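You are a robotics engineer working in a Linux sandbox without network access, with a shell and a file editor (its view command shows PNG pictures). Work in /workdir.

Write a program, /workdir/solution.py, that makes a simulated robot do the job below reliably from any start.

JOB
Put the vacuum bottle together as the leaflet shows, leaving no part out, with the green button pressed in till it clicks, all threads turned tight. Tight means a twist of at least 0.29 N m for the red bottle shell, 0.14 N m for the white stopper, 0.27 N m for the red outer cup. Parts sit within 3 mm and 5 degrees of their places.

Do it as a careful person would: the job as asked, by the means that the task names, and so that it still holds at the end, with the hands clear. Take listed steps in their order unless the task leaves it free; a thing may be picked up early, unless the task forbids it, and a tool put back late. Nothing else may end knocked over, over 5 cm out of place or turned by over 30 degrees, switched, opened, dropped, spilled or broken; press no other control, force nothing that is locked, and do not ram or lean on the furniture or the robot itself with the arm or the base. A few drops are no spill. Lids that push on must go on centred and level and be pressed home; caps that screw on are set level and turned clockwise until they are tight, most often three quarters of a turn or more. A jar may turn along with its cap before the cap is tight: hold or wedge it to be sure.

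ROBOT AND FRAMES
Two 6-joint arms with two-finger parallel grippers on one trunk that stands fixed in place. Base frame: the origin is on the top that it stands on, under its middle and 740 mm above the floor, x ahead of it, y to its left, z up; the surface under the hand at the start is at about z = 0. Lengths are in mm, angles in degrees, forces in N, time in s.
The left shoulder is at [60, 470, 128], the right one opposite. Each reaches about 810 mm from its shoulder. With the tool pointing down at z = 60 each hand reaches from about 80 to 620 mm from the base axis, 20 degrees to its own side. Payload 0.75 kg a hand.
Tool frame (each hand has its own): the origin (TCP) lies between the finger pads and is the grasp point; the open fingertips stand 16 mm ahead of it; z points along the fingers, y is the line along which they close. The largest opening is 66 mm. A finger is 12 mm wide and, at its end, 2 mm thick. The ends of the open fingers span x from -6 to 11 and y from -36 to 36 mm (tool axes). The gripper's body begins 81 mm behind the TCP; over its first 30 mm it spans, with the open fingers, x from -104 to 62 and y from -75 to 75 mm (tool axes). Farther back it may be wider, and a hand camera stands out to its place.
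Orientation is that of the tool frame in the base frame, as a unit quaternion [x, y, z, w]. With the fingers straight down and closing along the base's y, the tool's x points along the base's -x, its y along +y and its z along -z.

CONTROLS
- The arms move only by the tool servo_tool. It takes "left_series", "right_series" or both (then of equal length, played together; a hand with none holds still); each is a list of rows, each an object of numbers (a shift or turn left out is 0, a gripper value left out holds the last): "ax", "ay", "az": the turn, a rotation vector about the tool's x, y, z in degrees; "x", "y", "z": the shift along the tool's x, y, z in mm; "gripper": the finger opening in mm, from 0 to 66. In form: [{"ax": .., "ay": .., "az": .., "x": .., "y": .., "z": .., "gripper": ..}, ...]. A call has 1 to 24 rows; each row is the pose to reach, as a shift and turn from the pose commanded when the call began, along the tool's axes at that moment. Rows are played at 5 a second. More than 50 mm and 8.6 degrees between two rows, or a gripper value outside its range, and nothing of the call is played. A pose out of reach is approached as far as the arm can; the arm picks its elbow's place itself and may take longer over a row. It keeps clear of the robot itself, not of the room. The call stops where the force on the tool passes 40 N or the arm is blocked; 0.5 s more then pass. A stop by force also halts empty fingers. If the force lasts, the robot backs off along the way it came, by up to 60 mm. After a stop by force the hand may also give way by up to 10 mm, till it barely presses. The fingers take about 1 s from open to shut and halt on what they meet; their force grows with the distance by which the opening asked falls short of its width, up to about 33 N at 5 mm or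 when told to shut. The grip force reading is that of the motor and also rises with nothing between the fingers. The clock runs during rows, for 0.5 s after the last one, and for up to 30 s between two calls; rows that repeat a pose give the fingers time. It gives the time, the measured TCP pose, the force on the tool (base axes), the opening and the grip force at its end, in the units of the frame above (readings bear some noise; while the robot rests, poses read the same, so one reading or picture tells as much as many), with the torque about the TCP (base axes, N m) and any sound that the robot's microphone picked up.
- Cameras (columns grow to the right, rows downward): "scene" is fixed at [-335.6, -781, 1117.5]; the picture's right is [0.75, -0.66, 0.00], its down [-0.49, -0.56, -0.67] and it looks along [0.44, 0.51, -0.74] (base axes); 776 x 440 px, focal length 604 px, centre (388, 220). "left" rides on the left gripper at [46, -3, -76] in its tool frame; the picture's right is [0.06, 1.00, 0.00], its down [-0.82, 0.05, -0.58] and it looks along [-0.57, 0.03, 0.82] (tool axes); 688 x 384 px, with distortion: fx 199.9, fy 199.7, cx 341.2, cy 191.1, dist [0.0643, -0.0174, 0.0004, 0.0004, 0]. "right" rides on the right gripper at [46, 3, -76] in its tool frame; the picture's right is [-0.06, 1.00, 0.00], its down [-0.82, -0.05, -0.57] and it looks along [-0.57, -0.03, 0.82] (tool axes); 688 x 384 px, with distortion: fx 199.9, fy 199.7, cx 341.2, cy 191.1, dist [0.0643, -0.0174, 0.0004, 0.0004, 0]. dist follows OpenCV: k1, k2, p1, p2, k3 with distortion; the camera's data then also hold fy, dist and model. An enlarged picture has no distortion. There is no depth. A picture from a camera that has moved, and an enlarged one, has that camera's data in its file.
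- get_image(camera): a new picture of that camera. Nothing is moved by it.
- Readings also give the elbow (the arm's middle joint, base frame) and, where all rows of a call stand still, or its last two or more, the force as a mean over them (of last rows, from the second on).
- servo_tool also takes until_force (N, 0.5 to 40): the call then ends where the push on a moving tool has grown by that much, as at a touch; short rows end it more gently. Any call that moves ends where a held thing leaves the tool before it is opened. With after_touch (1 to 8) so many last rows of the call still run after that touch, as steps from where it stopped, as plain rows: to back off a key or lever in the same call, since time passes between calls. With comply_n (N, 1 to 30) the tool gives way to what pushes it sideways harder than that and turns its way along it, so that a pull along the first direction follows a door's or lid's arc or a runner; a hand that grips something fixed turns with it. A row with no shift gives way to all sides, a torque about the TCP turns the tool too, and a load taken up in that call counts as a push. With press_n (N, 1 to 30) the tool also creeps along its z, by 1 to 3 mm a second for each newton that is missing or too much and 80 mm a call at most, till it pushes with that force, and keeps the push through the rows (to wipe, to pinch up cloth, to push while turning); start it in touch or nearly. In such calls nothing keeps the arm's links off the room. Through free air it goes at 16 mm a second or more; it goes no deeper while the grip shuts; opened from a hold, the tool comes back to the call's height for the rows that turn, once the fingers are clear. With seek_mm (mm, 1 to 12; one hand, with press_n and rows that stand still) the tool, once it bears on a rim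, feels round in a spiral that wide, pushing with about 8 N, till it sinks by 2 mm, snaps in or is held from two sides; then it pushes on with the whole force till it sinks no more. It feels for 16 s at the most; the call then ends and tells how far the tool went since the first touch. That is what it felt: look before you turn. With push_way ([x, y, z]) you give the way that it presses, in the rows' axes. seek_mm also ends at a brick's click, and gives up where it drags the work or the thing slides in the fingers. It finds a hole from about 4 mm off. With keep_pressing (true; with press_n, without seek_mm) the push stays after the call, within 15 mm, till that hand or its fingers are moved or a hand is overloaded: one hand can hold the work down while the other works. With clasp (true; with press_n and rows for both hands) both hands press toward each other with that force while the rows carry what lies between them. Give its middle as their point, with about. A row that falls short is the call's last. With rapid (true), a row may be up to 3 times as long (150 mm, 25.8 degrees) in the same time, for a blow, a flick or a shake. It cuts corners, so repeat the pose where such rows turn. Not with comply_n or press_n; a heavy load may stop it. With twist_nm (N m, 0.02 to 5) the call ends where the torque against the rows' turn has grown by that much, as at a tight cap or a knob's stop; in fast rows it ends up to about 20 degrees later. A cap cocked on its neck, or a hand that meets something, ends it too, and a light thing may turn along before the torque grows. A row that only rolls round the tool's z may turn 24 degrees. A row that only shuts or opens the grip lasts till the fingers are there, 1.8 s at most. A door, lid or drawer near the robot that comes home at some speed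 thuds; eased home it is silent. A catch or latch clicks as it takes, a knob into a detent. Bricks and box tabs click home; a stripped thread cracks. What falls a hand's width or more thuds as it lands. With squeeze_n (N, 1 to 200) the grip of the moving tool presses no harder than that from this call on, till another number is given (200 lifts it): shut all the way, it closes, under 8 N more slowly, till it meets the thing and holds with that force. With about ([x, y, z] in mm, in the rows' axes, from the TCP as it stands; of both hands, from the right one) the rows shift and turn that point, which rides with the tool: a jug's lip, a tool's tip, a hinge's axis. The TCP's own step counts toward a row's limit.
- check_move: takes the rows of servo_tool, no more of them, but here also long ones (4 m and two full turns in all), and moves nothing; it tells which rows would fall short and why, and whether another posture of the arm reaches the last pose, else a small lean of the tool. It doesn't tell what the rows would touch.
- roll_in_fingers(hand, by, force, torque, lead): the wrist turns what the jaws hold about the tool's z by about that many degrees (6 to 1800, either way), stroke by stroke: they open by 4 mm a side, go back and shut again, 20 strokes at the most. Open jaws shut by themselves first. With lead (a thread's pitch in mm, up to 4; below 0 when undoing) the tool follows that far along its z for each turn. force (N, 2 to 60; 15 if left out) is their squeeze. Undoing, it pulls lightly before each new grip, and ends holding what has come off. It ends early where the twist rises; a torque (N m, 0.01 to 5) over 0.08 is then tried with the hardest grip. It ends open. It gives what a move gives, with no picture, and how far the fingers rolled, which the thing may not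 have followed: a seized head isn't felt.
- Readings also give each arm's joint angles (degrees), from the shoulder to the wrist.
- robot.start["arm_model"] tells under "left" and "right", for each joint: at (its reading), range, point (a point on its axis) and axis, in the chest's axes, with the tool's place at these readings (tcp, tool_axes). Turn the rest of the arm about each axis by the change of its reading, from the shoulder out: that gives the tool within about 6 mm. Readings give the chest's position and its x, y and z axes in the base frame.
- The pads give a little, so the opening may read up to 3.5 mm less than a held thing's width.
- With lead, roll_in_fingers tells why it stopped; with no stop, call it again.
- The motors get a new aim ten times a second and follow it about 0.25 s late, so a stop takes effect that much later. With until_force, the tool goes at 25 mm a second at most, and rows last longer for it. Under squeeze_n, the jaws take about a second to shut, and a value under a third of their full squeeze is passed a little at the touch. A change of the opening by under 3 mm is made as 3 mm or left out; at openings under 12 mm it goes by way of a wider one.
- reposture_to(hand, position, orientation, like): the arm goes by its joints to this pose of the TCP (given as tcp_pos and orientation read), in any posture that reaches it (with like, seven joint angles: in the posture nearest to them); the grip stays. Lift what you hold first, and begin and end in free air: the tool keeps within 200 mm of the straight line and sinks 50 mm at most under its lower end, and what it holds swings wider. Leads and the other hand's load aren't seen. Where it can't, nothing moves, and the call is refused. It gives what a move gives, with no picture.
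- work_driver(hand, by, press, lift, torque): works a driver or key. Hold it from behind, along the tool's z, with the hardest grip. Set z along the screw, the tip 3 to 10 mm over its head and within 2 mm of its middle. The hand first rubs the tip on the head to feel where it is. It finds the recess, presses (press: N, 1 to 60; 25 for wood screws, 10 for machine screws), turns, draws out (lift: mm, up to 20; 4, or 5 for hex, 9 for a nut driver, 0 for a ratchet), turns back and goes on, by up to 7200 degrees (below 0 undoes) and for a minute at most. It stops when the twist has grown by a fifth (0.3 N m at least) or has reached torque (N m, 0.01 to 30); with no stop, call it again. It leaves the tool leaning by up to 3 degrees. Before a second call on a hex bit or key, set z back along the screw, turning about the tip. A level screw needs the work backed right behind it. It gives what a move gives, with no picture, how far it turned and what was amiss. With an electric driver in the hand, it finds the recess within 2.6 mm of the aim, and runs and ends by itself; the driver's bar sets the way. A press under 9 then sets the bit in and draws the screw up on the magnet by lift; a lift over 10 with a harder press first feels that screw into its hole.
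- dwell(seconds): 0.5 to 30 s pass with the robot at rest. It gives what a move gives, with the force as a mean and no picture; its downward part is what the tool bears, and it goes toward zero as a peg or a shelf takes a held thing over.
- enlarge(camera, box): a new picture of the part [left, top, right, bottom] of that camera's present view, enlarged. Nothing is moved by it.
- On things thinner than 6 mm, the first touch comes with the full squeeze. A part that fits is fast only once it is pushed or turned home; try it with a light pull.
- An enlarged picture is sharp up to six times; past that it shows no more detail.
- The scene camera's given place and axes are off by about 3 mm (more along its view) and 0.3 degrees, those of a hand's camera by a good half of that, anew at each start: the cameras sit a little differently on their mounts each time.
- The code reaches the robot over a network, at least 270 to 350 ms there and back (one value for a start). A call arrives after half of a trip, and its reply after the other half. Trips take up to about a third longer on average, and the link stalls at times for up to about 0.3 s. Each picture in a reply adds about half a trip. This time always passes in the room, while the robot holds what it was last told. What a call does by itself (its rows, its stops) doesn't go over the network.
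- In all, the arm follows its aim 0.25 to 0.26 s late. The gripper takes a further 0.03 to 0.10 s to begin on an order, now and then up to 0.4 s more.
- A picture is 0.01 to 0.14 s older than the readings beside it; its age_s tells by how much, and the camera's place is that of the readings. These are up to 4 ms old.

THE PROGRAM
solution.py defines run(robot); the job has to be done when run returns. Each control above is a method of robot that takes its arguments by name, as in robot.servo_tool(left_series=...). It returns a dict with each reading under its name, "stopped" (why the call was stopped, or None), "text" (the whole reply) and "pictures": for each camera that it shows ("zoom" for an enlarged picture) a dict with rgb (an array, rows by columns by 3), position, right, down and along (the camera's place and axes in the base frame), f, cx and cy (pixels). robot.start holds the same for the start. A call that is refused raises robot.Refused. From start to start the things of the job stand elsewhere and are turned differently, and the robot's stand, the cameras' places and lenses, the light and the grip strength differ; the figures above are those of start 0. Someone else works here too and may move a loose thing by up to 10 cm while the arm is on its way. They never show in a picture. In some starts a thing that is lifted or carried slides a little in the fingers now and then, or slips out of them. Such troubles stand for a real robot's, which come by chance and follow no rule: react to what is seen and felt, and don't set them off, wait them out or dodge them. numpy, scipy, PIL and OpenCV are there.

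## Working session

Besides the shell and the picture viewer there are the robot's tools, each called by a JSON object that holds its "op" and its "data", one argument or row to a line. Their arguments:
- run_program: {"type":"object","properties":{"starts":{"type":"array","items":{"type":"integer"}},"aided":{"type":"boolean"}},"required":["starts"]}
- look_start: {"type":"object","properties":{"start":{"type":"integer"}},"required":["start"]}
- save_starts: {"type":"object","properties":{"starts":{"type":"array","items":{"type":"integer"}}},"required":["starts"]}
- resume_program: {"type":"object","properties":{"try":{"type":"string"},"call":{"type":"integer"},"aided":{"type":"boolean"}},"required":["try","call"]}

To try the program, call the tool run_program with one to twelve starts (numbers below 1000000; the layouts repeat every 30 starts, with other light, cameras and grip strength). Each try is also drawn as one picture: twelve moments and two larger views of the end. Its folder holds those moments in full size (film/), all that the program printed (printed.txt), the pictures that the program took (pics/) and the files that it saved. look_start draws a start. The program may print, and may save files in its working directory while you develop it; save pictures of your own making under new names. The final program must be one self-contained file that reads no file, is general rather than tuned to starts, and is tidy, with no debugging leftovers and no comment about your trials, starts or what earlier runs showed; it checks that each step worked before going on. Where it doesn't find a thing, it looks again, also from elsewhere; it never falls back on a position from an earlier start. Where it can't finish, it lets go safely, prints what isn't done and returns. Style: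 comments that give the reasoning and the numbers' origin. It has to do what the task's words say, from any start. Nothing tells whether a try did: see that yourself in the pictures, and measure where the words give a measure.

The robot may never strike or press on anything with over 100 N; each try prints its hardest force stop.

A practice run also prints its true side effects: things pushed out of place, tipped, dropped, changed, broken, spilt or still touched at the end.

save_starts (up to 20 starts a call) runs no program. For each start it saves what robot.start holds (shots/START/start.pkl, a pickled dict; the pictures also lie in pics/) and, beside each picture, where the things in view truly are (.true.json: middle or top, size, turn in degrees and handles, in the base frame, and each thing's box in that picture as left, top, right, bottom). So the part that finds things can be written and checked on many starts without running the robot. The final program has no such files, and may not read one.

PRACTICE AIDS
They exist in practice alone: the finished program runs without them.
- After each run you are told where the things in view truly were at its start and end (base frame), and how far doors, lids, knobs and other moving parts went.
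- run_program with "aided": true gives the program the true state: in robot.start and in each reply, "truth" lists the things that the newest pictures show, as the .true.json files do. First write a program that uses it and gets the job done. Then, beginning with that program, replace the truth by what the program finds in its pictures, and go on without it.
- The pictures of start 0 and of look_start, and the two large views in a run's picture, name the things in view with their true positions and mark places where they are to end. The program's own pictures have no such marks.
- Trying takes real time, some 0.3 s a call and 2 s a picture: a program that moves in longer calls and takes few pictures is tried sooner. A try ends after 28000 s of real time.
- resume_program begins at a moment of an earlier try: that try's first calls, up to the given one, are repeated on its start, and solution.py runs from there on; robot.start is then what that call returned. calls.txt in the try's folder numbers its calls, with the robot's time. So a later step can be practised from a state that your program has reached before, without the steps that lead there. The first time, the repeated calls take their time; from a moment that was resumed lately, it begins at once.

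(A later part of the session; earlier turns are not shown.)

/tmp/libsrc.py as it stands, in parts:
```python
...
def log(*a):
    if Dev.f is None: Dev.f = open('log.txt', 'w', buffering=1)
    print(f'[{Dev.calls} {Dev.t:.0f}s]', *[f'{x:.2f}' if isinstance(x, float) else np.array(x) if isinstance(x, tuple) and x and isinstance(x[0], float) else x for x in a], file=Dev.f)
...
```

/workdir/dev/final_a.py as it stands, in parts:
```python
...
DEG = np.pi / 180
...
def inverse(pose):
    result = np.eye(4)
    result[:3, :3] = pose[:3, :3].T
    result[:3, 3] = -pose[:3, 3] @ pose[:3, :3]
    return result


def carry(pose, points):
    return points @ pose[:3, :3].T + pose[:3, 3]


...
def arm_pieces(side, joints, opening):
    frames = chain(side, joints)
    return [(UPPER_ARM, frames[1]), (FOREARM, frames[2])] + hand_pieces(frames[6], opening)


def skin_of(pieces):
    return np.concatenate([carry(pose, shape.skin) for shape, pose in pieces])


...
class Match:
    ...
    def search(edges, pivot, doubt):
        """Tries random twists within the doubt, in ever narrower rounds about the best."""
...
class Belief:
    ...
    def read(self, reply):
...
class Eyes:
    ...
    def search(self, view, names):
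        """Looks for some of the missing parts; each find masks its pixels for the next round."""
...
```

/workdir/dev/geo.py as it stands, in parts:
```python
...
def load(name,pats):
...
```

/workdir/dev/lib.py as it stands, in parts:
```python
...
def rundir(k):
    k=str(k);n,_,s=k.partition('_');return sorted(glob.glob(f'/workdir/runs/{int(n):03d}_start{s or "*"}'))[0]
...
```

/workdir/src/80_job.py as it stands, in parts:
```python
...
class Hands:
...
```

```bash
cd /workdir && for f in $(grep -l "leant" runs/*/log.txt); do echo == $f; grep -B2 "leant" $f | grep -v "^--" | cut -c1-140 | grep -v "fit\|FIT" | head -8; done; echo; grep -h -i "arm was blocked\|hardest press" runs/*/log.txt | grep -v "left upper arm leant" | sed 's/.*w [0-9.]* [0-9.-]* //' | sed 's/[0-9]\+/N/g' | cut -c1-200 | sort | uniq -c | sort -rn | head -20
```

```text
== runs/030_start60/log.txt
[377 676s] SEATED? bumper 3.24 -1.69 1.36
[377 676s] SETBACK bumper it is not home
[378 680s]   . servo l 17 tcp [ 33.7 438.5 273.6] lag [ 15.99  21.2   -3.16   0.74 -20.7   14.71] F [-0.5, -1.2, 0.7] M [0.02, -0.03, 0.02] 
== runs/043_start1058/log.txt
[887 1524s]       joints [-0.68  0.24 -0.33  2.12  0.55 -1.44  0.05  0.33  0.07 -0.01 -0.28 -0.14]
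[887 1524s] LOOKOUT left -80 ['outer cup']
[888 1527s]   . servo l 8 tcp [ 92.3 362.6 282.4] lag [-8.01 -0.93 -1.49  0.72  0.37  0.09] F [0.0, -0.6, 0.4] M [-0.01, -0.03, -0.02] w 66.
[930 1595s] ON STACK? outer cup 0
[930 1595s] LOOKOUT left -80 ['outer cup']
[931 1599s]   . servo l 8 tcp [ 94.  364.4 285.6] lag [-8.32 -0.12 -1.1   0.11 -0.03 -0.01] F [0.1, -0.5, 0.3] M [0.01, 0.0, 0.01] w 66.00 0
[973 1666s] ON STACK? outer cup 0
[973 1666s] LOOKOUT left -80 ['outer cup']
== runs/043_start1076/log.txt
[464 737s] ON STACK? gasket 0
[464 737s] LOOKOUT left -80 ['gasket']
[465 743s]   . servo l 8 tcp [ 93.1 362.9 285.7] lag [-8.   -0.7   0.23  0.06  0.08  0.  ] F [-0.9, -0.8, 0.0] M [0.01, 0.04, 0.02] w 65.60 
[527 830s]       joints [ 1.7  -0.47  0.74 -3.09  0.27  1.45  0.03 -0.01  0.02  0.19 -0.32 -0.11]
[527 830s] LOOKOUT left -80 ['gasket']
[528 838s]   . servo l 8 tcp [ 96.2 364.8 285.5] lag [-9.98 -0.07 -0.92  0.19  0.06 -0.03] F [-0.8, -0.9, 0.4] M [0.02, 0.02, 0.02] w 65.60 
[589 924s] ON STACK? gasket 0
[589 924s] LOOKOUT left -80 ['gasket']
== runs/044_start1009/log.txt
[56 96s]       joints [ 0.42  0.23 -0.01 -0.79 -1.25  4.94  0.02  0.05  0.04 -0.04 -0.08 -0.01]
[56 96s] LOOKOUT left -80 ['strainer']
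[57 100s]   . servo l 8 tcp [107.6 369.3 285.3] lag [-15.28   0.04  -1.03  -0.04   0.14  -0.32] F [0.7, -0.1, -0.4] M [-0.05, 0.03, -0.05] w
[58 101s]   . repos l 0 tcp [107.4 369.9 285.2] lag [-0.01 -0.26 -0.53 -0.02 -0.2   0.  ] F [0.7, -0.9, 0.1] M [0.0, 0.05, -0.04] w 66.10 0.
[93 156s]       joints [ 0.38  0.21 -0.05 -0.79 -1.16  4.87  0.06  0.07 -0.03 -0.11  0.03 -0.1 ]
[93 156s] LOOKOUT left -80 ['strainer']
[94 160s]   . servo l 8 tcp [108.5 369.5 284.9] lag [-15.78   0.19  -1.13   0.03   0.3    0.44] F [0.8, -0.1, -0.5] M [-0.03, 0.03, -0.06] w
[94 160s] PLAN cushion 0.42 right
== runs/047_start2024/log.txt
[53 93s]       joints [-1.21  1.43 -1.08  1.94  0.77 -2.35 -0.    0.3   0.14 -0.27 -0.41 -0.2 ]
[53 93s] LOOKOUT left -80 ['inner cup']
[54 99s]   . servo l 8 tcp [107.4 370.1 285.2] lag [-15.44  -0.4   -1.14   0.14   0.17   0.36] F [-0.9, -0.4, -0.4] M [0.04, 0.0, 0.05] w 66
[55 100s]   . repos l 0 tcp [107.4 370.1 285.2] lag [ 0.   -0.25 -0.51 -0.01 -0.    0.  ] F [-1.0, -0.2, 0.4] M [0.03, 0.01, 0.04] w 66.00 0
[92 160s]       joints [-1.34  1.54 -1.14  1.93  0.71 -2.46  0.01  0.35  0.14 -0.32 -0.43 -0.2 ]
[92 160s] LOOKOUT left -80 ['inner cup']
[93 164s]   . servo l 8 tcp [108.8 370.4 285.3] lag [-16.72  -0.39  -1.13   0.5    0.27   0.77] F [-0.8, 0.1, 0.0] M [0.03, -0.02, 0.02] w 6
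[176 295s]       joints [-1.44  1.65 -1.23  1.93  0.75 -2.55  0.01  0.29  0.13 -0.31 -0.38 -0.11]
== runs/047_start2029/log.txt
[62 101s]       joints [ 0.33 -0.05 -0.18 -0.86 -0.65  4.73  0.03 -0.02 -0.01 -0.11  0.03 -0.1 ]
[62 101s] LOOKOUT left -80 ['strainer']
[63 106s]   . servo l 8 tcp [104.2 367.8 285. ] lag [-13.51   0.07  -1.08   0.09  -0.15   0.17] F [-0.7, -0.3, -0.3] M [-0.03, 0.01, -0.03] 
[64 108s]   . repos l 0 tcp [104.2 368.3 285. ] lag [ 0.01 -0.25 -0.52 -0.07 -0.11 -0.  ] F [0.9, -0.2, 0.5] M [-0.04, 0.0, -0.06] w 65.90 0
[104 168s]       joints [ 0.47  0.16 -0.39 -0.94 -0.69  4.93  0.01  0.02  0.08 -0.09 -0.11 -0.13]
[104 168s] LOOKOUT left -80 ['strainer']
[105 173s]   . servo l 8 tcp [104.9 367.7 285.5] lag [-13.97  -0.17  -0.94   0.17   0.01  -0.09] F [1.0, -0.3, 1.1] M [0.02, 0.02, -0.02] w 
[105 173s] PLAN cushion 0.41 right
== runs/052_start3009/log.txt
[49 1168s]       joints [ 1.08 -1.57  1.24 -4.36 -1.04  1.04  0.    0.01 -0.02 -0.15 -0.07 -0.04]
[49 1168s] LOOKOUT left -80 ['strainer']
[50 1173s]   . servo l 8 tcp [ 88.2 362.  285.3] lag [-4.61 -0.2  -0.41 -0.06 -0.08  0.31] F [0.7, 0.1, 0.3] M [-0.05, -0.01, -0.03] w 65.90
[50 1173s] SETBACK strainer it was not found
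[51 1174s]   . repos l 0 tcp [ 88.2 362.1 285.3] lag [-0.01 -0.27 -0.51 -0.01 -0.    0.  ] F [-0.8, -0.1, -0.5] M [-0.02, -0.01, 0.03] w 65.
[52 1176s]   . servo l 6 tcp [102.6 309.4 300.1] lag [-0.09 -0.11 -1.01 -0.13 -0.23  0.02] F [1.0, 2.3, -2.3] M [0.04, 0.02, -0.02] w 65.90 

    673  hardest press of base, trunk or arm so far: N N | stops so far: N
      1  heard: snap | hardest press of base, trunk or arm so far: N N | stops so far: N
```

```bash
cd /workdir && cat src/30_arm.py; cat dev/hooks.py | head -90
```

```text
# ---------------------------------------------------------------------------------------------
# The arms. Joints: yaw, shoulder, elbow, roll, pitch, spin. The lengths are those of arm_model.

SIDES = ('left', 'right')
SHOULDER = {'left': np.array([60., 470, 128]), 'right': np.array([60., -470, 128])}
READING_SIGN = {'left': np.array([-1, 1, 1, -1, 1, -1]), 'right': np.ones(6)}
JOINT_AXES = np.array([EZ, EY, EY, EZ, EY, EZ])
LINKS = np.array([[0, 0, 0], [59.55, 0, 300], [0, 0, 300], [0, 0, 0], [0, 0, 0], [0, 0, 199.8]])
UPPER_LENGTH, FORE_LENGTH, KINK = length(LINKS[1]), length(LINKS[2]), np.arctan2(LINKS[1, 0], LINKS[1, 2])
# The joints' ranges less a reserve; the pitch also keeps off 0, where roll and spin fall together.
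LOWEST = np.array([-150, -100, 19, -165, 14, -168]) * DEG
HIGHEST = np.array([150, 67, 170, 165, 121, 168]) * DEG
FULL_OPENING = 66


def other(side):
    return SIDES[side == 'left']


def chain(side, joints):
    """The frames of the six links, each at its joint, and of the tool."""
    pose, frames = shift(SHOULDER[side]), []
    for axis, angle, link in zip(JOINT_AXES, joints, LINKS):
        frames.append(pose @ turn(axis * angle))
        pose = frames[-1] @ shift(link)
    return frames + [pose]


def tool_pose(side, joints):
    return chain(side, joints)[-1]


def joint_twists(side, joints, point=np.zeros(3)):
    """The tool's twist about a point of the room for each joint."""
    frames = np.array(chain(side, joints)[:6])
    axes = np.einsum('nij,nj->ni', frames[:, :3, :3], JOINT_AXES)
    return np.c_[np.cross(axes, point - frames[:, :3, 3]), axes].T


def wrist_place(joints):
    """How far the wrist is out from the yaw axis, and how high over the shoulder."""
    angles = np.array([joints[1] + KINK, joints[1] + joints[2]])
    return np.array([np.sin(angles), np.cos(angles)]) @ [UPPER_LENGTH, FORE_LENGTH]


def bend_for(radius, height):
    """Shoulder and elbow for a place of the wrist, with the elbow up; out of reach the arm is stretched."""
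    cosine = (radius ** 2 + height ** 2 - UPPER_LENGTH ** 2 - FORE_LENGTH ** 2) / (2 * UPPER_LENGTH * FORE_LENGTH)
    bend = np.arccos(np.clip(cosine, -1, 1))
    ahead = np.arctan2(FORE_LENGTH * np.sin(bend), UPPER_LENGTH + FORE_LENGTH * np.cos(bend))
    return np.arctan2(radius, height) - ahead - KINK, bend + KINK


def with_wrist_at(joints, radius, height):
    """The posture with the wrist as near another place as is easy, and the hand leaning about as before."""
    shoulder, elbow = bend_for(np.clip(radius, 110, np.sqrt(570 ** 2 - height ** 2)), height)
    pitch = joints[4] - (shoulder + elbow - joints[1] - joints[2]) * np.cos(joints[3])
    return np.clip([joints[0], shoulder, elbow, joints[3], pitch, joints[5]], LOWEST, HIGHEST)


def joints_for(side, pose):
    wrist = carry(pose, -LINKS[5]) - SHOULDER[side]
    yaw, (shoulder, elbow) = np.arctan2(wrist[1], wrist[0]), bend_for(length(wrist[:2]), wrist[2])
    m = turn(-EY * (shoulder + elbow)) @ turn(-EZ * yaw) @ pose
    return np.array([yaw, shoulder, elbow, np.arctan2(m[1, 2], m[0, 2]), np.arccos(np.clip(m[2, 2], -1, 1)),
                     np.arctan2(m[2, 1], -m[2, 0])])


def leeway(joints):
    """The least angle by which any joint stays inside its range. The wrist also has to keep 60 mm off
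    the yaw axis, where a pose of the hand no longer tells the yaw."""
    return min((joints - LOWEST).min(), (HIGHEST - joints).min(), (wrist_place(joints)[0] - 60) / FORE_LENGTH)


# A finger, with y = 0 at the inside of its tip: a wedge whose inner face flares by 6 degrees. The
# first five corners span the three edges that the hand's camera sees against the background.
FINGER_CORNERS = np.array([(17.83, 22.75, -30), (8.58, 2.62, 16), (8.13, 0, 16), (-0.95, 0, 16), (-19.45, 5.21, -35),
                           (-0.95, 2.6, 16), (20, 5.2, -35), (-19, 22.7, -30)])
FINGER_ROOT = np.array(list(itertools.product((-28, 28), (6.5, 26), (-43, -56)))
                       + list(itertools.product((-19, 19), (6, 25), (-33, -75))))
FINGERS = {sign: Shape(Block(FINGER_CORNERS * [1, sign, 1], [(0, 1), (2, 3), (3, 4)]),
                       Block(FINGER_ROOT * [1, sign, 1]), step=9) for sign in (1, -1)}
FINGERTIP = np.array([3.6, 0, 16])
PAD = np.array([2.5, 0, 13])  # where the fingers bear on what they hold
# Rail, camera, bracket and motors, in the tool's frame.
PALM = Shape(box((-21, 21), (-77, 77), (-100, -73)), box((20, 62), (-12, 12), (-95, -78)),
             box((-106, -25), (-23, 23), (-137, -90)), box((-38, 38), (-38, 38), (-200, -100)), step=16)
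PEDESTAL = Shape(rod(75, 170, (0, 0, -128)), rod(120, 25, (0, 0, -128)), step=100)
UPPER_ARM = Shape(rod(45, 300), rod(62, 90, (35, 0, 250)), step=40)
FOREARM = Shape(rod(28, 300), rod(42, 140, (0, 0, 190)), rod(50, 90), step=30)


def hand_pieces(pose, opening):
    return [(PALM, pose)] + [(FINGERS[sign], pose @ shift(EY * sign * opening / 2)) for sign in (1, -1)]


def arm_pieces(side, joints, opening):
    frames = chain(side, joints)
    return [(UPPER_ARM, frames[1]), (FOREARM, frames[2])] + hand_pieces(frames[6], opening)


def skin_of(pieces):
    return np.concatenate([carry(pose, shape.skin) for shape, pose in pieces])


def clearance(points, pieces):
    """The least distance from any of the points to any of the pieces."""
    low, high = points.min(0), points.max(0)
    gap = float(Turned.MARGIN)
    for shape, pose in pieces:
        middle = carry(pose, shape.middle)
        if length(middle - np.clip(middle, low, high)) - shape.reach < gap:
            gap = min(gap, shape.distance(carry(inverse(pose), points)).min())
    return gap
# ======================= development hooks =======================
import pickle, time, json, base64, zlib
np.set_printoptions(precision=2, suppress=True, linewidth=220)
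TRUE_NAMES = dict(zip(PARTS, ['bottle foot','orange cushion','bottle liner','white gasket','red bottle shell','grey bumper ring','yellow carrying ring','tea strainer','white stopper','green pouring button','cream inner cup','red outer cup']))
class Dev:
    f = None; calls = 0; data = []; truth = {}; fresh = {}; t = 0; marks = []; snap = True
def log(*a):
    if Dev.f is None: Dev.f = open('log.txt', 'w', buffering=1)
    print(f'[{Dev.calls} {Dev.t:.0f}s]', *[f'{x:.2f}' if isinstance(x, float) else np.array(x) if isinstance(x, tuple) and x and isinstance(x[0], float) else x for x in a], file=Dev.f)
def _wrap(cls, name):
    def deco(fn):
        old = getattr(cls, name)
        setattr(cls, name, lambda self, *a, **k: fn(old, self, *a, **k))
    return deco
@_wrap(Arms, 'call')
def _(old, self, control, **k):
    try: r = old(self, control, **k)
    except Exception as e:
        Dev.calls += 1; log('REFUSED', control, e); raise
    Dev.calls += 1; Dev.t = r.get('time', Dev.t)
    if 'truth' in r and r.get('pictures'):
        Dev.fresh = {t['name']: t for t in r['truth']}; Dev.truth.update(Dev.fresh)
    Dev.data.append(dict(n=Dev.calls, control=control, args=k, aim=dict(self.aim), q=dict(self.belief.joints), err=self.belief.offsets.copy(),
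                         r={a: b for a, b in r.items() if a != 'pictures'}))
    extra = [l for l in r['text'].split('\n') if not l.startswith(('left', 'right', 'chest', 'time')) and l.strip()]
    if control != 'enlarge':
        side = k.get('hand') or ('left' if 'left_series' in k else 'right')
        log('  .', control[:5], side[0], len(k.get(side + '_series', [])), 'tcp', self.belief.locate(side)[:3, 3].round(1), 'lag', (self.aim[side] - self.belief.joints[side]) / DEG,
            'F', r[side + '_force'], 'M', r[side + '_wrist_torque'], 'w', r[side + '_width'], r[side + '_finger_force'], r['stopped'] or '', ' | '.join(extra)[:400])
    return r
def true_error(belief, name):
    t = Dev.fresh.get(TRUE_NAMES.get(name))
    if not t or not belief.knows(name): return ''
    T = belief.locate(name); c = carry(T, PARTS[name].middle if name == 'ring' else PARTS[name].centre)
    return f"err{(c - t['centre']).round(1)} tilt {angle_between(T[:3, 2], EZ) / DEG:.1f}/{t['tilt']}"
@_wrap(Belief, 'match')
def _(old, self, view, name, *a, **k):
    m = old(self, view, name, *a, **k); m.name = name; m.taken = False
    if m.quality:
        m.jump = twist_between(self.relative(name, view.camera), m.pose, self.pivot(name)); Dev.marks.append(m)
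    return m
@_wrap(Belief, 'accept')
def _(old, self, view, name, m):
    m.taken = True; old(self, view, name, m)
def draw(view, marks, path):
    im = np.ascontiguousarray(cv2.resize((255 * (view.rgb / 255.) ** .75).astype(np.uint8), None, fx=1.25, fy=1.25, interpolation=cv2.INTER_CUBIC)[..., ::-1])
    for m in marks:
        for u, s in zip(view.project(m.edges.points), m.support):
            cv2.circle(im, tuple((((u + .5) * 1.25 - .5) * 16).astype(int)), 13, ((255, 255, 0) if s > .4 else (255, 90, 0)) if m.taken else (255, 0, 255), -1, cv2.LINE_AA, 4)
    cv2.putText(im, path.split('.')[0], (4, 16), 0, .55, (0, 255, 255), 1, cv2.LINE_AA)
    cv2.imwrite(path, im, [cv2.IMWRITE_JPEG_QUALITY, 88])
def state_of(b):
    return dict(offsets=b.offsets.copy(), covariance=b.covariance.copy(), joints=dict(b.joints), opening=dict(b.opening), bodies={n: (o.parent, o.pose, o.known) for n, o in b.bodies.items()})
def restore(b, s):
    b.offsets, b.covariance, b.joints, b.opening = s['offsets'].copy(), s['covariance'].copy(), dict(s['joints']), dict(s['opening'])
    for n, (p, T, *k) in s['bodies'].items(): b.bodies[n].parent, b.bodies[n].pose, b.bodies[n].known = p, T, (k or [True])[0]
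@_wrap(Eyes, 'update')
def _(old, self, view, *a, **k):
    Dev.marks = []
    if Dev.snap: pickle.dump(dict(state=state_of(self.belief), camera=view.camera, truth=Dev.fresh), open(f's{Dev.calls:03d}.pkl', 'wb'))
    out = old(self, view, *a, **k)
    log('LOOK', view.camera, f'f{view.focal:.0f}')
    for m in Dev.marks:
        log('     ', '+' if m.taken else '-', f'{m.name:10s} q{m.quality:.2f} vis{m.share:.2f} n{len(m.edges)} sur{m.surprise:.1f} jump', m.jump[:3].round(1), (m.jump[3:] / DEG).round(1), true_error(self.belief, m.name))
    for side in SIDES:
        if view.camera.startswith(side): log('      joints', self.belief.offsets[self.belief.errors[side]] / DEG)
    draw(view, Dev.marks, f'v{Dev.calls:03d}.jpg')
    return out
def true_pose(name):
    t = Dev.truth[TRUE_NAMES[name]]; P = PARTS[name]
    T = turn(EZ * t['yaw'] * DEG) @ turn(EY * (t['tilt'] * DEG if t['tilt'] in (90, 180) else 0))
    return shift(np.array(t['centre'])) @ T @ shift(-(P.middle if name == 'ring' else P.centre))
def checkpoint(job, tag):
    a = job.arms
    pickle.dump(dict(state=state_of(job.belief), mounts=job.belief.mounts, aim=a.aim, bias=a.bias, adrift=a.adrift, calls=Dev.calls, truth=Dev.truth,
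                     lenses={c: (v.focal, v.centre, v.size) for c, v in job.eyes.lenses.items()}, gains={c: v.gain for c, v in job.eyes.lenses.items()},
                     job={k: v for k, v in vars(job).items() if k not in ('belief', 'arms', 'eyes', 'planner', 'grips')}), open(f'ck_{tag}.pkl', 'wb'))
    return ''
def resumed(robot):
    c = pickle.loads(zlib.decompress(base64.b64decode(RESUME)))
    robot.start['pictures'] = {k: dict(rgb=np.zeros((s[1], s[0], 3), np.uint8), f=f, cx=m[0] + .5, cy=m[1] + .5, position=[0, 0, 0], right=EX, down=EY, along=EZ) for k, (f, m, s) in c['lenses'].items()}
    for side in SIDES:
        q = c['state']['joints'][side]
        robot.start.setdefault(side + '_joint angles', list(np.insert(q / DEG * READING_SIGN[side], 2, 0))); robot.start.setdefault(side + '_tcp_pos', tool_pose(side, q)[:3, 3]); robot.start.setdefault(side + '_width', 0)
    job = Job(robot); a = job.arms
    restore(job.belief, c['state']); job.belief.mounts = c['mounts']; a.aim, a.bias, a.adrift = c['aim'], c['bias'], c['adrift']
    for k, g in c['gains'].items(): job.eyes.lenses[k].gain = g
    vars(job).update(c['job']); Dev.calls = c['calls']; Dev.truth = c['truth']
    return job
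def experiment(job):
```

```bash
cd /workdir && cat > /tmp/wall.py <<'E'
exec(open('/workdir/dev/lib.py').read())
for k in ['30_60','43_1058','43_1076','44_1009','47_2024','47_2029','52_3009']:
    d=rundir(k);D=pickle.load(open(d+'/data.pkl','rb'))
    s=sorted(glob.glob(d+'/s[0-9]*.pkl'))
    B=pickle.load(open(s[len(s)//2],'rb'))['state']['bodies']['board'][1] if s else None
    if B is None:
        s=sorted(glob.glob(d+'/ck_*.pkl'));B=pickle.load(open(s[0],'rb'))['state']['bodies']['board'][1]
    for x in D:
        if x['control']=='servo_tool' and x['r']['stopped'] and 'leant' in x['r']['text']:
            q=x['q']['left'];P=skin_of(arm_pieces('left',q,66)[:2]);i=P[:,1].argmax()
            print(k,x['n'],'board',B[:2,3].round(0),'yaw',np.degrees(np.arctan2(B[1,0],B[0,0])).round(1),'q',(q/DEG).round(0),'far',P[i].round(0),'in board',carry(inverse(B),P)[:,1].max().round(0))
E
python3 /tmp/wall.py; cat src/60_motion.py
```

```text
30_60 378 board [360. -39.] yaw 0.3 q [-37. -77. 124. -12. 116. -24.] far [-163.  713.  239.] in board 755.0
# ---------------------------------------------------------------------------------------------
# Moving the arms. Goals are true poses; the believed joint errors and the friction are made up for.

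class Arms:
    # Each joint is a spring with friction: it sags under a part of the hand's weight, and it only
    # moves once its command leads it by some play, which grows with that weight's lever.
    STIFFNESS = np.array([200, 240, 190, 95, 95, 12]) * 1e3  # N mm per radian
    SAGGING_WEIGHT = np.array([0, 10, 6, 5, 5, 0])  # N
    RUBBING_WEIGHT = np.array([0, 6.5, 5.7, 3, 3, 0])  # N
    IDLE_PLAY = np.array([0.25, 0.02, 0.02, 0.11, 0.11, 0.21]) * DEG
    ROW_SHIFT, ROW_TURN, ROWS = 36, 7 * DEG, 24  # within what servo_tool allows

    def __init__(self, robot, belief):
        self.robot, self.belief = robot, belief
        self.reply = robot.start
        self.aim = dict(belief.joints)  # the last command
        self.adrift = set(SIDES)  # the arms whose last command is known to half a degree only
        self.bias = {side: np.zeros(6) for side in SIDES}  # the sag beyond what is foreseen
        self.sounds = []

    def call(self, control, **arguments):
        try:
            reply = getattr(self.robot, control)(**arguments)
        except self.robot.Refused as refusal:
            self.adrift.update(SIDES)
            raise Setback(f'the robot refused: {refusal}') from refusal
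        if control != 'enlarge':
            self.reply = reply
            self.belief.read(reply)
            self.sounds.append(str(reply.get('heard')))
        return reply

    def anchor(self, side):
        """Rows count from the last command, which is unknown at first and after a stop, and drifts by some
        millimetres over a long way. This gives an absolute one, under which the arm stays where it is."""
        self.aim[side] = self.belief.joints[side] + self.friction(side, self.belief.joints[side])[0]
        pose = tool_pose(side, self.aim[side])
        vector = cv2.Rodrigues(pose[:3, :3])[0].ravel()
        quaternion = np.r_[unit(vector) * np.sin(length(vector) / 2), np.cos(length(vector) / 2)]
        try:
            self.call('reposture_to', hand=side, position=pose[:3, 3].tolist(), orientation=quaternion.tolist(),
                      like=self.reply[side + '_joint angles'])
        except Setback:
            return  # the bias takes up the difference
        self.adrift.discard(side)
        self.bias[side] = np.zeros(6)

    def friction(self, side, joints):
        """The middle and the half width of the range in which a command may lead the joints at rest."""
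        lever = joint_twists(side, joints, carry(tool_pose(side, joints), -120 * EZ))[2] / self.STIFFNESS
        return lever * self.SAGGING_WEIGHT, self.IDLE_PLAY + abs(lever) * self.RUBBING_WEIGHT

    def between(self, side, start, end, pace=1.0):
        """Evenly spaced joint angles after start and up to end, close enough to be rows."""
        for count in itertools.count(1):
            steps = np.linspace(start, end, count + 1)
            poses = [tool_pose(side, joints) for joints in steps]
            twists = np.array([twist_between(a, b) for a, b in zip(poses, poses[1:])])
            if (length(twists[:, :3]).max() <= pace * self.ROW_SHIFT and abs(end - start).max() <= count * 10 * DEG
                    and length(twists[:, 3:]).max() <= pace * self.ROW_TURN):
                return list(steps[1:])

    def send(self, side, aims, opening=None, **options):
        """Commands joint angles, one row each. Returns whether the robot stopped short."""
        aims = [step for a, b in zip([self.aim[side]] + aims, aims) for step in self.between(side, a, b, 1.15)]
        size = -(-len(aims) // -(-len(aims) // (self.ROWS - 3)))
        for first in range(0, len(aims), size):
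            back = inverse(tool_pose(side, self.aim[side]))
            rows = []
            for self.aim[side] in aims[first:first + size]:
                twist = twist_between(np.eye(4), back @ tool_pose(side, self.aim[side])) / np.repeat([1, DEG], 3)
                rows.append(dict(zip(('x', 'y', 'z', 'ax', 'ay', 'az'), twist.tolist())))
                if opening is not None:
                    rows[-1]['gripper'] = float(opening)
            reply = self.call('servo_tool', **{side + '_series': rows}, **options)
            if reply['stopped'] or 'out of reach' in reply['text']:
                self.aim[side] = self.belief.joints[side]  # as the robot does after a stop
                self.adrift.add(side)
                return True
        return False

    def follow(self, side, path, push=0, learn=True, **options):
        """Takes an arm through true joint angles, with a downward push in N at each of them."""
        error, last = self.belief.joint_error(side), self.belief.joints[side]
        start, lead, aims = last, np.zeros(6), []
        for joints, force in zip(path, np.broadcast_to(push, len(path))):
            goal = joints - error
            moving = abs(goal - last) > 0.1 * DEG
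            lead, last = np.where(moving, np.sign(goal - last), lead), np.where(moving, goal, last)
            give = -force * joint_twists(side, joints, carry(tool_pose(side, joints), PAD))[2] / self.STIFFNESS
            lead = np.where(abs(give) > 0.1 * DEG, np.sign(give), lead)
            sag, play = self.friction(side, joints)
            aims.append(goal + sag + self.bias[side] + lead * play + give)
        stopped = self.send(side, aims + aims[-1:], **options)
        if learn and not stopped:  # what is left of a short move in free air shows an unforeseen sag
            miss = goal - self.belief.joints[side]
            telling = (lead != 0) & (abs(goal - start).max() < 12 * DEG)
            share = np.where(abs(miss) > 0.3 * DEG, 0.6, 0.25)  # less than that is mostly scatter
            self.bias[side] = np.clip(self.bias[side] + share * miss * telling, -0.9 * DEG, 0.9 * DEG)
        return stopped

    def travel(self, side, stations, pace=1.0, **options):
        if side in self.adrift:
            self.anchor(side)
        stations = [self.belief.true_joints(side)] + list(stations)
        path = [step for a, b in zip(stations, stations[1:]) if (a != b).any()
                for step in self.between(side, a, b, pace)]
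        self.bias[side] = self.bias[side] / 2
        if self.follow(side, path or stations[-1:], **options):
            raise Setback('the arm was stopped on its way')

    def straight(self, side, goal, step=12, start=None):
        """The joint angles along a straight line of the fingertips."""
        start = self.belief.locate(side) if start is None else start
        twist = twist_between(start, goal, FINGERTIP)
        count = int(max(length(twist[:3]) / step, length(twist[3:]) / (4 * DEG))) + 1
        path = [joints_for(side, twisted(start, twist * (i + 1) / count, FINGERTIP)) for i in range(count)]
        if min(map(leeway, path)) < -5 * DEG:
            raise Setback('the hand cannot reach that far')
        return path

    def line(self, side, goal, step=12, **options):
        if self.follow(side, self.straight(side, goal, step), **options):
            raise Setback('the hand was stopped')

    def settle(self, side, goal, point=FINGERTIP, tolerance=0.8, slack=1.5):
        """Brings a point of the hand to its goal in free air, to within a tolerance sideways and a
        slack in height. The big joints stick and slip by a millimetre's worth, so the last bit is
        left to the wrist."""
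        for _ in range(5):
            joints, pose = self.belief.true_joints(side), self.belief.locate(side)
            miss = twist_between(pose, goal, point)
            if length(miss[:2]) < tolerance and abs(miss[2]) < slack and length(miss[3:]) < 1 * DEG:
                break
            change = joints_for(side, goal) - joints
            if abs(change).max() > 2 * DEG:
                self.line(side, goal, 6)
                continue
            rows = joint_twists(side, joints, carry(pose, point))
            rows, miss = (a / np.array([[0.3, 0.3, slack / 2, 0.5 * DEG, 0.5 * DEG, 1 * DEG]]).T
                          for a in (rows, miss[:, None]))
            options = []  # as few joints as will do: each that moves may miss by a tenth of a degree
            for used in itertools.product((0, 1), repeat=6):
                change = np.linalg.lstsq(rows * used, miss, rcond=None)[0]
                if (abs(change[:, 0]) > 0.1 * DEG).sum() == sum(used):
                    scatter = ((rows * used * 0.13 * DEG) ** 2).sum()
                    options.append((((rows @ change - miss) ** 2).sum() + scatter, change[:, 0]))
            change = min(options, key=lambda option: option[0])[1]
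            if not change.any():
                break
            self.follow(side, [joints + change])

    def grip(self, side, goal):
        """Moves the fingers alone and slowly, since a quick grip would shoot a round part out of them.
        The gripper makes no step under 3 mm as asked, and needs two more rows to arrive."""
        goal = np.clip(goal, 0, FULL_OPENING)
        for _ in range(2):
            start = self.belief.opening[side]
            widths = np.linspace(start, goal, int(abs(goal - start) / 3.2) + 1)[1:]
            if not len(widths):
                break
            rows = [{'gripper': float(width)} for width in (*widths, goal, goal)]
            if not self.call('servo_tool', **{side + '_series': rows})['stopped']:
                break
            self.aim[side] = self.belief.joints[side]
            self.adrift.add(side)
        return self.belief.opening[side]

    def twist(self, side):
        """The torque in N m against a clockwise turn of the hand."""
        return -tool_pose(side, self.belief.joints[side])[:3, 2] @ self.reply[side + '_wrist_torque']Traceback (most recent call last):
  File "/tmp/wall.py", line 3, in <module>
    d=rundir(k);D=pickle.load(open(d+'/data.pkl','rb'))
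                              ~~~~^^^^^^^^^^^^^^^^^^^^
FileNotFoundError: [Errno 2] No such file or directory: '/workdir/runs/043_start1058/data.pkl'
```

```bash
cd /workdir && df -h . | tail -1; ls runs/*/data.pkl | wc -l; ls runs/043_start1058 | head -20 | tr '\n' ' '; cat > /tmp/wall.py <<'E'
import re
exec(open('/workdir/dev/lib.py').read())
for k in ['43_1058','43_1076','44_1009','47_2024','47_2029','52_3009']:
    d=rundir(k)
    s=sorted(glob.glob(d+'/ck_*.pkl'));c=pickle.load(open(s[-1],'rb'));B=c['state']['bodies']['board'][1]
    for l in open(d+'/log.txt'):
        if 'leant' in l and 'blocked' in l:
            lag=np.array(re.search(r'lag \[(.*?)\]',l).group(1).split(),float)
            q=(np.array([-80,-45,115,0,110,0])-lag)*DEG;P=skin_of(arm_pieces('left',q,66)[:2]);i=P[:,1].argmax()
            print(k,'board',B[:2,3].round(0),'yaw',np.degrees(np.arctan2(B[1,0],B[0,0])).round(1),'q',(q/DEG).round(0),'far',P[i].round(0),'in board',carry(inverse(B),P)[:,1].max().round(0))
for q in Hands.LOOKOUTS:
    side=q[0];q=np.array([q[1],q[2],q[3],0,q[4],0])*DEG;P=skin_of(arm_pieces(side,q,66));print(side,(q/DEG).round(0),P.min(0).round(0),P.max(0).round(0))
ys=[]
for f in sorted(glob.glob('/workdir/shots/*/pics/*scene*.true.json')+glob.glob('/workdir/shots/*/*scene*.true.json')):
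    j=json.load(open(f));j=j if isinstance(j,list) else j.get('things',j)
    ys+=[(t.get('centre') or t.get('middle'))[1] for t in j if 'board' in t['name']]
print(sorted(ys))
E
python3 /tmp/wall.py
```

```text
/dev/vda        252G   14G   68G  17% /
129
calls.txt ck_bumper1.pkl ck_button1.pkl ck_cushion1.pkl ck_cushion2.pkl ck_cushion3.pkl ck_cushion4.pkl ck_gasket1.pkl ck_inner1.pkl ck_liner1.pkl ck_liner2.pkl ck_outer1.pkl ck_outer10.pkl ck_outer2.pkl ck_outer3.pkl ck_outer4.pkl ck_outer5.pkl ck_outer6.pkl ck_outer7.pkl ck_outer8.pkl 43_1058 board [363. -39.] yaw 0.1 q [-72. -44. 116.  -1. 110.  -0.] far [ 16. 717. 361.] in board 756.0
43_1058 board [363. -39.] yaw 0.1 q [-72. -45. 116.  -0. 110.   0.] far [ 13. 720. 357.] in board 759.0
43_1058 board [363. -39.] yaw 0.1 q [-72. -45. 116.   0. 110.   1.] far [ 14. 720. 357.] in board 759.0
43_1058 board [363. -39.] yaw 0.1 q [-70. -45. 116.  -0. 110.   1.] far [  7. 719. 357.] in board 758.0
43_1058 board [363. -39.] yaw 0.1 q [-73. -45. 116.   0. 110.   0.] far [ 20. 720. 358.] in board 759.0
43_1058 board [363. -39.] yaw 0.1 q [-72. -45. 116.   0. 110.   0.] far [ 15. 720. 357.] in board 759.0
43_1058 board [363. -39.] yaw 0.1 q [-71. -45. 116.  -0. 110.  -0.] far [ 12. 720. 356.] in board 760.0
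43_1058 board [363. -39.] yaw 0.1 q [-72. -45. 116.   0. 110.  -0.] far [ 14. 720. 357.] in board 759.0
43_1058 board [363. -39.] yaw 0.1 q [-73. -45. 116.  -0. 110.   0.] far [ 21. 721. 358.] in board 760.0
43_1076 board [365. -39.] yaw 0.2 q [-72. -44. 115.  -0. 110.   0.] far [ 15. 718. 360.] in board 758.0
43_1076 board [365. -39.] yaw 0.2 q [-70. -45. 116.  -0. 110.   0.] far [  6. 718. 357.] in board 759.0
43_1076 board [365. -39.] yaw 0.2 q [-70. -45. 115.  -0. 110.   0.] far [  5. 718. 357.] in board 758.0
43_1076 board [365. -39.] yaw 0.2 q [-71. -45. 115.  -0. 110.   0.] far [  8. 718. 358.] in board 759.0
43_1076 board [365. -39.] yaw 0.2 q [-70. -45. 116.   0. 110.   0.] far [  7. 719. 357.] in board 759.0
43_1076 board [365. -39.] yaw 0.2 q [-70. -45. 116.  -0. 110.   0.] far [  6. 718. 357.] in board 759.0
43_1076 board [365. -39.] yaw 0.2 q [-69. -45. 116.  -0. 110.   1.] far [  4. 718. 357.] in board 759.0
44_1009 board [367. -41.] yaw 0.2 q [-65. -45. 116.   0. 110.   0.] far [-17. 713. 356.] in board 755.0
44_1009 board [367. -41.] yaw 0.2 q [-64. -45. 116.  -0. 110.  -0.] far [-19. 713. 356.] in board 755.0
44_1009 board [367. -41.] yaw 0.2 q [-65. -45. 116.  -0. 110.   0.] far [-14. 713. 357.] in board 755.0
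47_2024 board [362. -43.] yaw -0.1 q [-65. -45. 116.  -0. 110.  -0.] far [-17. 711. 358.] in board 753.0
47_2024 board [362. -43.] yaw -0.1 q [-63. -45. 116.  -0. 110.  -1.] far [-22. 709. 358.] in board 752.0
47_2024 board [362. -43.] yaw -0.1 q [-64. -44. 115.   0. 110.  -2.] far [-18. 710. 359.] in board 752.0
47_2024 board [362. -43.] yaw -0.1 q [-64. -45. 116.  -0. 110.  -1.] far [-17. 711. 359.] in board 753.0
47_2024 board [362. -43.] yaw -0.1 q [-64. -45. 116.  -1. 110.  -0.] far [-20. 710. 358.] in board 753.0
47_2029 board [367. -41.] yaw 0.2 q [-66. -45. 116.  -0. 110.  -0.] far [ -9. 715. 356.] in board 757.0
47_2029 board [367. -41.] yaw 0.2 q [-66. -45. 116.  -0. 110.   0.] far [-11. 714. 357.] in board 756.0
47_2029 board [367. -41.] yaw 0.2 q [-65. -45. 116.   0. 110.   1.] far [-15. 713. 357.] in board 754.0
52_3009 board [360. -39.] yaw 0.0 q [-75. -45. 115.   0. 110.  -0.] far [ 30. 722. 357.] in board 761.0
right [ 30. -20.  90.   0.  95.   0.] [ -72. -573.  113.] [ 389. -259.  582.]
right [  0. -10.  80.   0. 105.   0.] [ -36. -547.  120.] [ 464. -393.  585.]
right [ 60. -10.  80.   0. 100.   0.] [ -14. -560.  120.] [ 292. -102.  585.]
right [ 25. -45. 115.   0. 110.   0.] [-183. -618.   96.] [ 267. -344.  534.]
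right [ 75. -45. 115.   0. 110.   0.] [ -55. -723.   96.] [ 169. -254.  534.]
right [-15. -45. 115.   0. 110.   0.] [-193. -579.   96.] [ 276. -355.  534.]
left [-40. -20.  90.   0.  95.   0.] [-62. 217. 113.] [355. 583. 582.]
left [-10. -10.  80.   0. 105.   0.] [-35. 339. 120.] [461. 535. 585.]
left [-65. -10.  80.   0. 100.   0.] [-12.  87. 120.] [270. 561. 585.]
left [-35. -45. 115.   0. 110.   0.] [-166.  326.   96.] [252. 650. 534.]
left [-80. -45. 115.   0. 110.   0.] [-39. 251.  96.] [159. 726. 534.]
[-40.0, -40.0, -40.0, -40.0, -40.0, -40.0, -40.0, -40.0, -40.0, -40.0, -40.0, -40.0, -40.0, -40.0, -40.0, -40.0, -40.0, -40.0, -40.0, -40.0, -40.0, -40.0, -40.0, -40.0, -40.0, -40.0, -40.0, -40.0, -40.0, -40.0, -40.0, -40.0, -40.0, -40.0, -40.0, -40.0, -40.0, -40.0, -40.0, -40.0, -40.0, -40.0, -40.0, -40.0, -40.0, -40.0, -40.0, -40.0, -40.0, -40.0, -40.0, -40.0, -40.0, -40.0, -40.0, 10.0, 10.0, 10.0, 10.0, 10.0, 10.0, 10.0, 10.0, 10.0, 10.0, 10.0, 10.0, 10.0, 10.0, 10.0, 10.0, 10.0, 10.0, 10.0, 10.0, 10.0, 10.0, 10.0, 10.0, 10.0, 10.0, 10.0, 10.0, 10.0, 10.0, 10.0, 10.0, 10.0, 10.0, 10.0, 10.0, 10.0, 10.0, 10.0, 10.0, 10.0, 60.0, 60.0, 60.0, 60.0, 60.0, 60.0, 60.0, 60.0, 60.0, 60.0, 60.0, 60.0, 60.0, 60.0, 60.0, 60.0, 60.0, 60.0, 60.0, 60.0, 60.0, 60.0, 60.0, 60.0, 60.0, 60.0, 60.0, 60.0, 60.0, 60.0, 110.0, 110.0, 110.0, 110.0]
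```

View /workdir/runs/052_start3009/film.png

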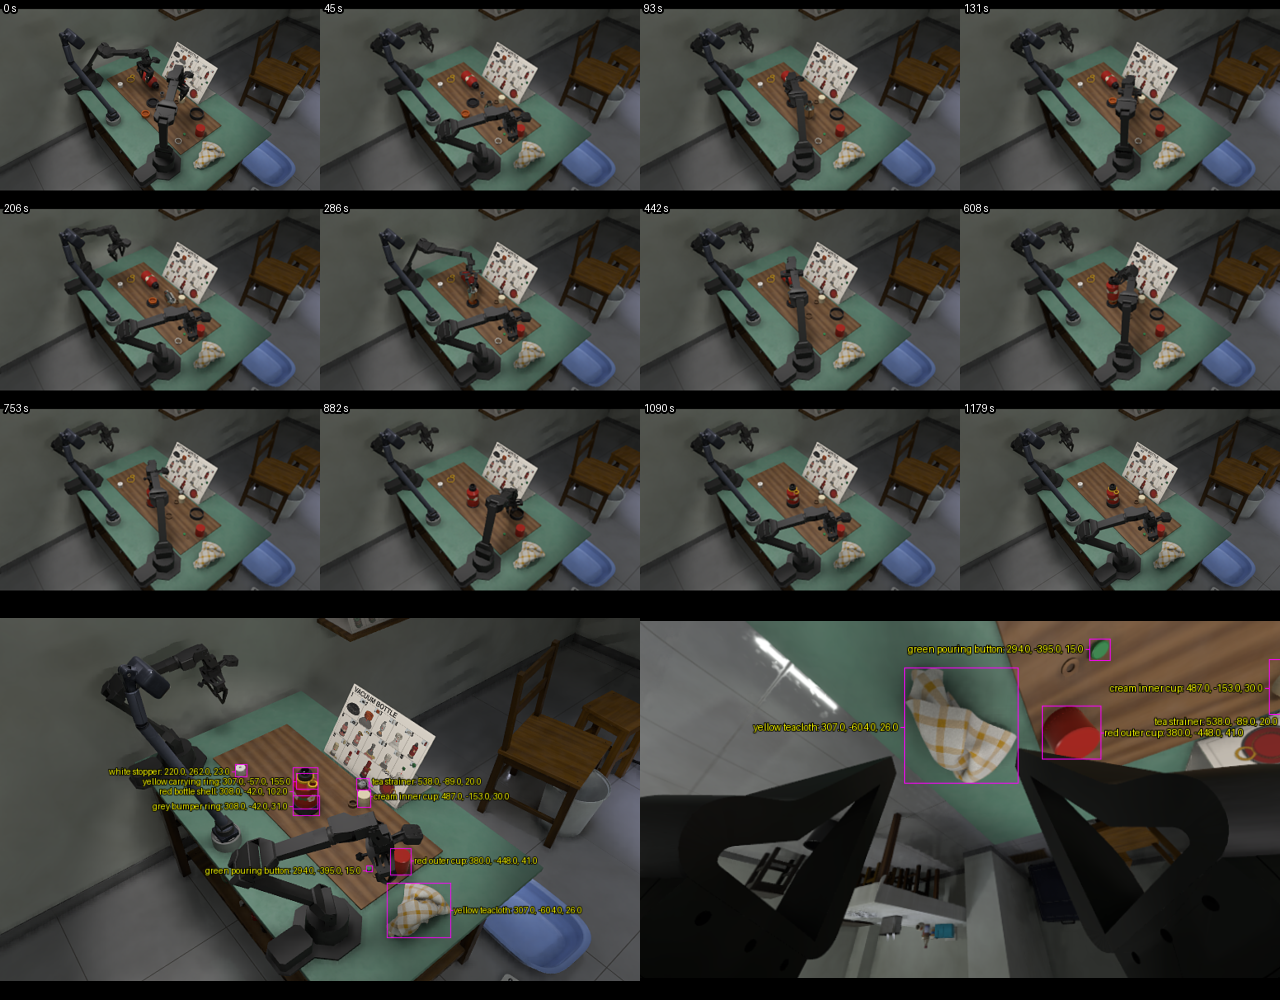

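```bash
cd /workdir && python3 - <<'E'
import re,glob,collections
c=collections.Counter();runs=collections.defaultdict(set)
for f in sorted(glob.glob('runs/0[3-5]*/log.txt')):
    for l in open(f):
        if '  . ' in l:
            m=re.search(r'\] w [-0-9.]+ [-0-9.]+ (.*)',l)
            if m:
                for p in set(m.group(1).split('|')):
                    p=re.sub(r'[-0-9.]+','N',p.strip())[:170]
                    c[p]+=1;runs[p].add(f.split('/')[1].replace('start',''))
for p,n in c.most_common(60): print(n,len(runs[p]),p,sorted(runs[p])[-2:])
E
```

```text
50691 101  ['049_2045', '051_3006']
2275 7 stops so far: N ['047_2029', '052_3009']
682 3 hardest press of base, trunk or arm so far: N N ['043_1076', '047_2024']
74 74 heard: snap ['049_2044', '049_2045']
44 28 stopped in row N (right hand): the held thing left the tool; the commanded pose is now the measured one stopped in row N (right hand): the held thing left the tool; the c ['049_2036', '049_2041']
40 34 stopped in row N (left hand): the held thing left the tool; the commanded pose is now the measured one stopped in row N (left hand): the held thing left the tool; the com ['049_2043', '049_2045']
36 1 stops so far: N, the hardest at N N ['030_84']
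15 6 stopped in row N (left hand): the arm was blocked (upper arm on something outside); the commanded pose is now the measured one ['047_2024', '047_2029']
15 6 stopped in row N (left hand): the arm was blocked (upper arm on something outside); the commanded pose is now the measured one the left upper arm leant on something, up t ['047_2024', '047_2029']
14 5 stopped in row N (left hand): the arm was blocked; the commanded pose is now the measured one ['047_2024', '052_3009']
14 5 stopped in row N (left hand): the arm was blocked; the commanded pose is now the measured one the left upper arm leant on something, up to N N ['047_2024', '052_3009']
13 13 heard: thud ['049_2039', '049_2043']
10 6 the left upper arm leant on something, up to N N ['047_2029', '052_3009']
7 7 stopped in row N (right hand): the held thing left the tool; the commanded pose is now the measured one ['045_2011', '047_2024']
6 6 stopped in row N (right hand): the held thing left the tool; the commanded pose is now the measured one heard: thud ['044_1008', '045_2011']
2 2 heard: thud, thud, thud ['033_84', '044_1008']
1 1 stopped in row N (right hand): the force on the tool passed its limit at N N (the readings are from after the stop); the commanded pose is now the measured one stops so f ['030_84']
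1 1 stopped in row N (right hand): the force on the tool passed its limit at N N (the readings are from after the stop); the commanded pose is now the measured one ['030_84']
1 1 stopped in row N (left hand): the held thing left the tool; the commanded pose is now the measured one heard: thud ['035_84']
1 1 stopped in row N (left hand): the held thing left the tool; the commanded pose is now the measured one ['035_84']
1 1 stopped in row N (right hand): the held thing left the tool; the commanded pose is now the measured one stops so far: N ['047_2024']
```

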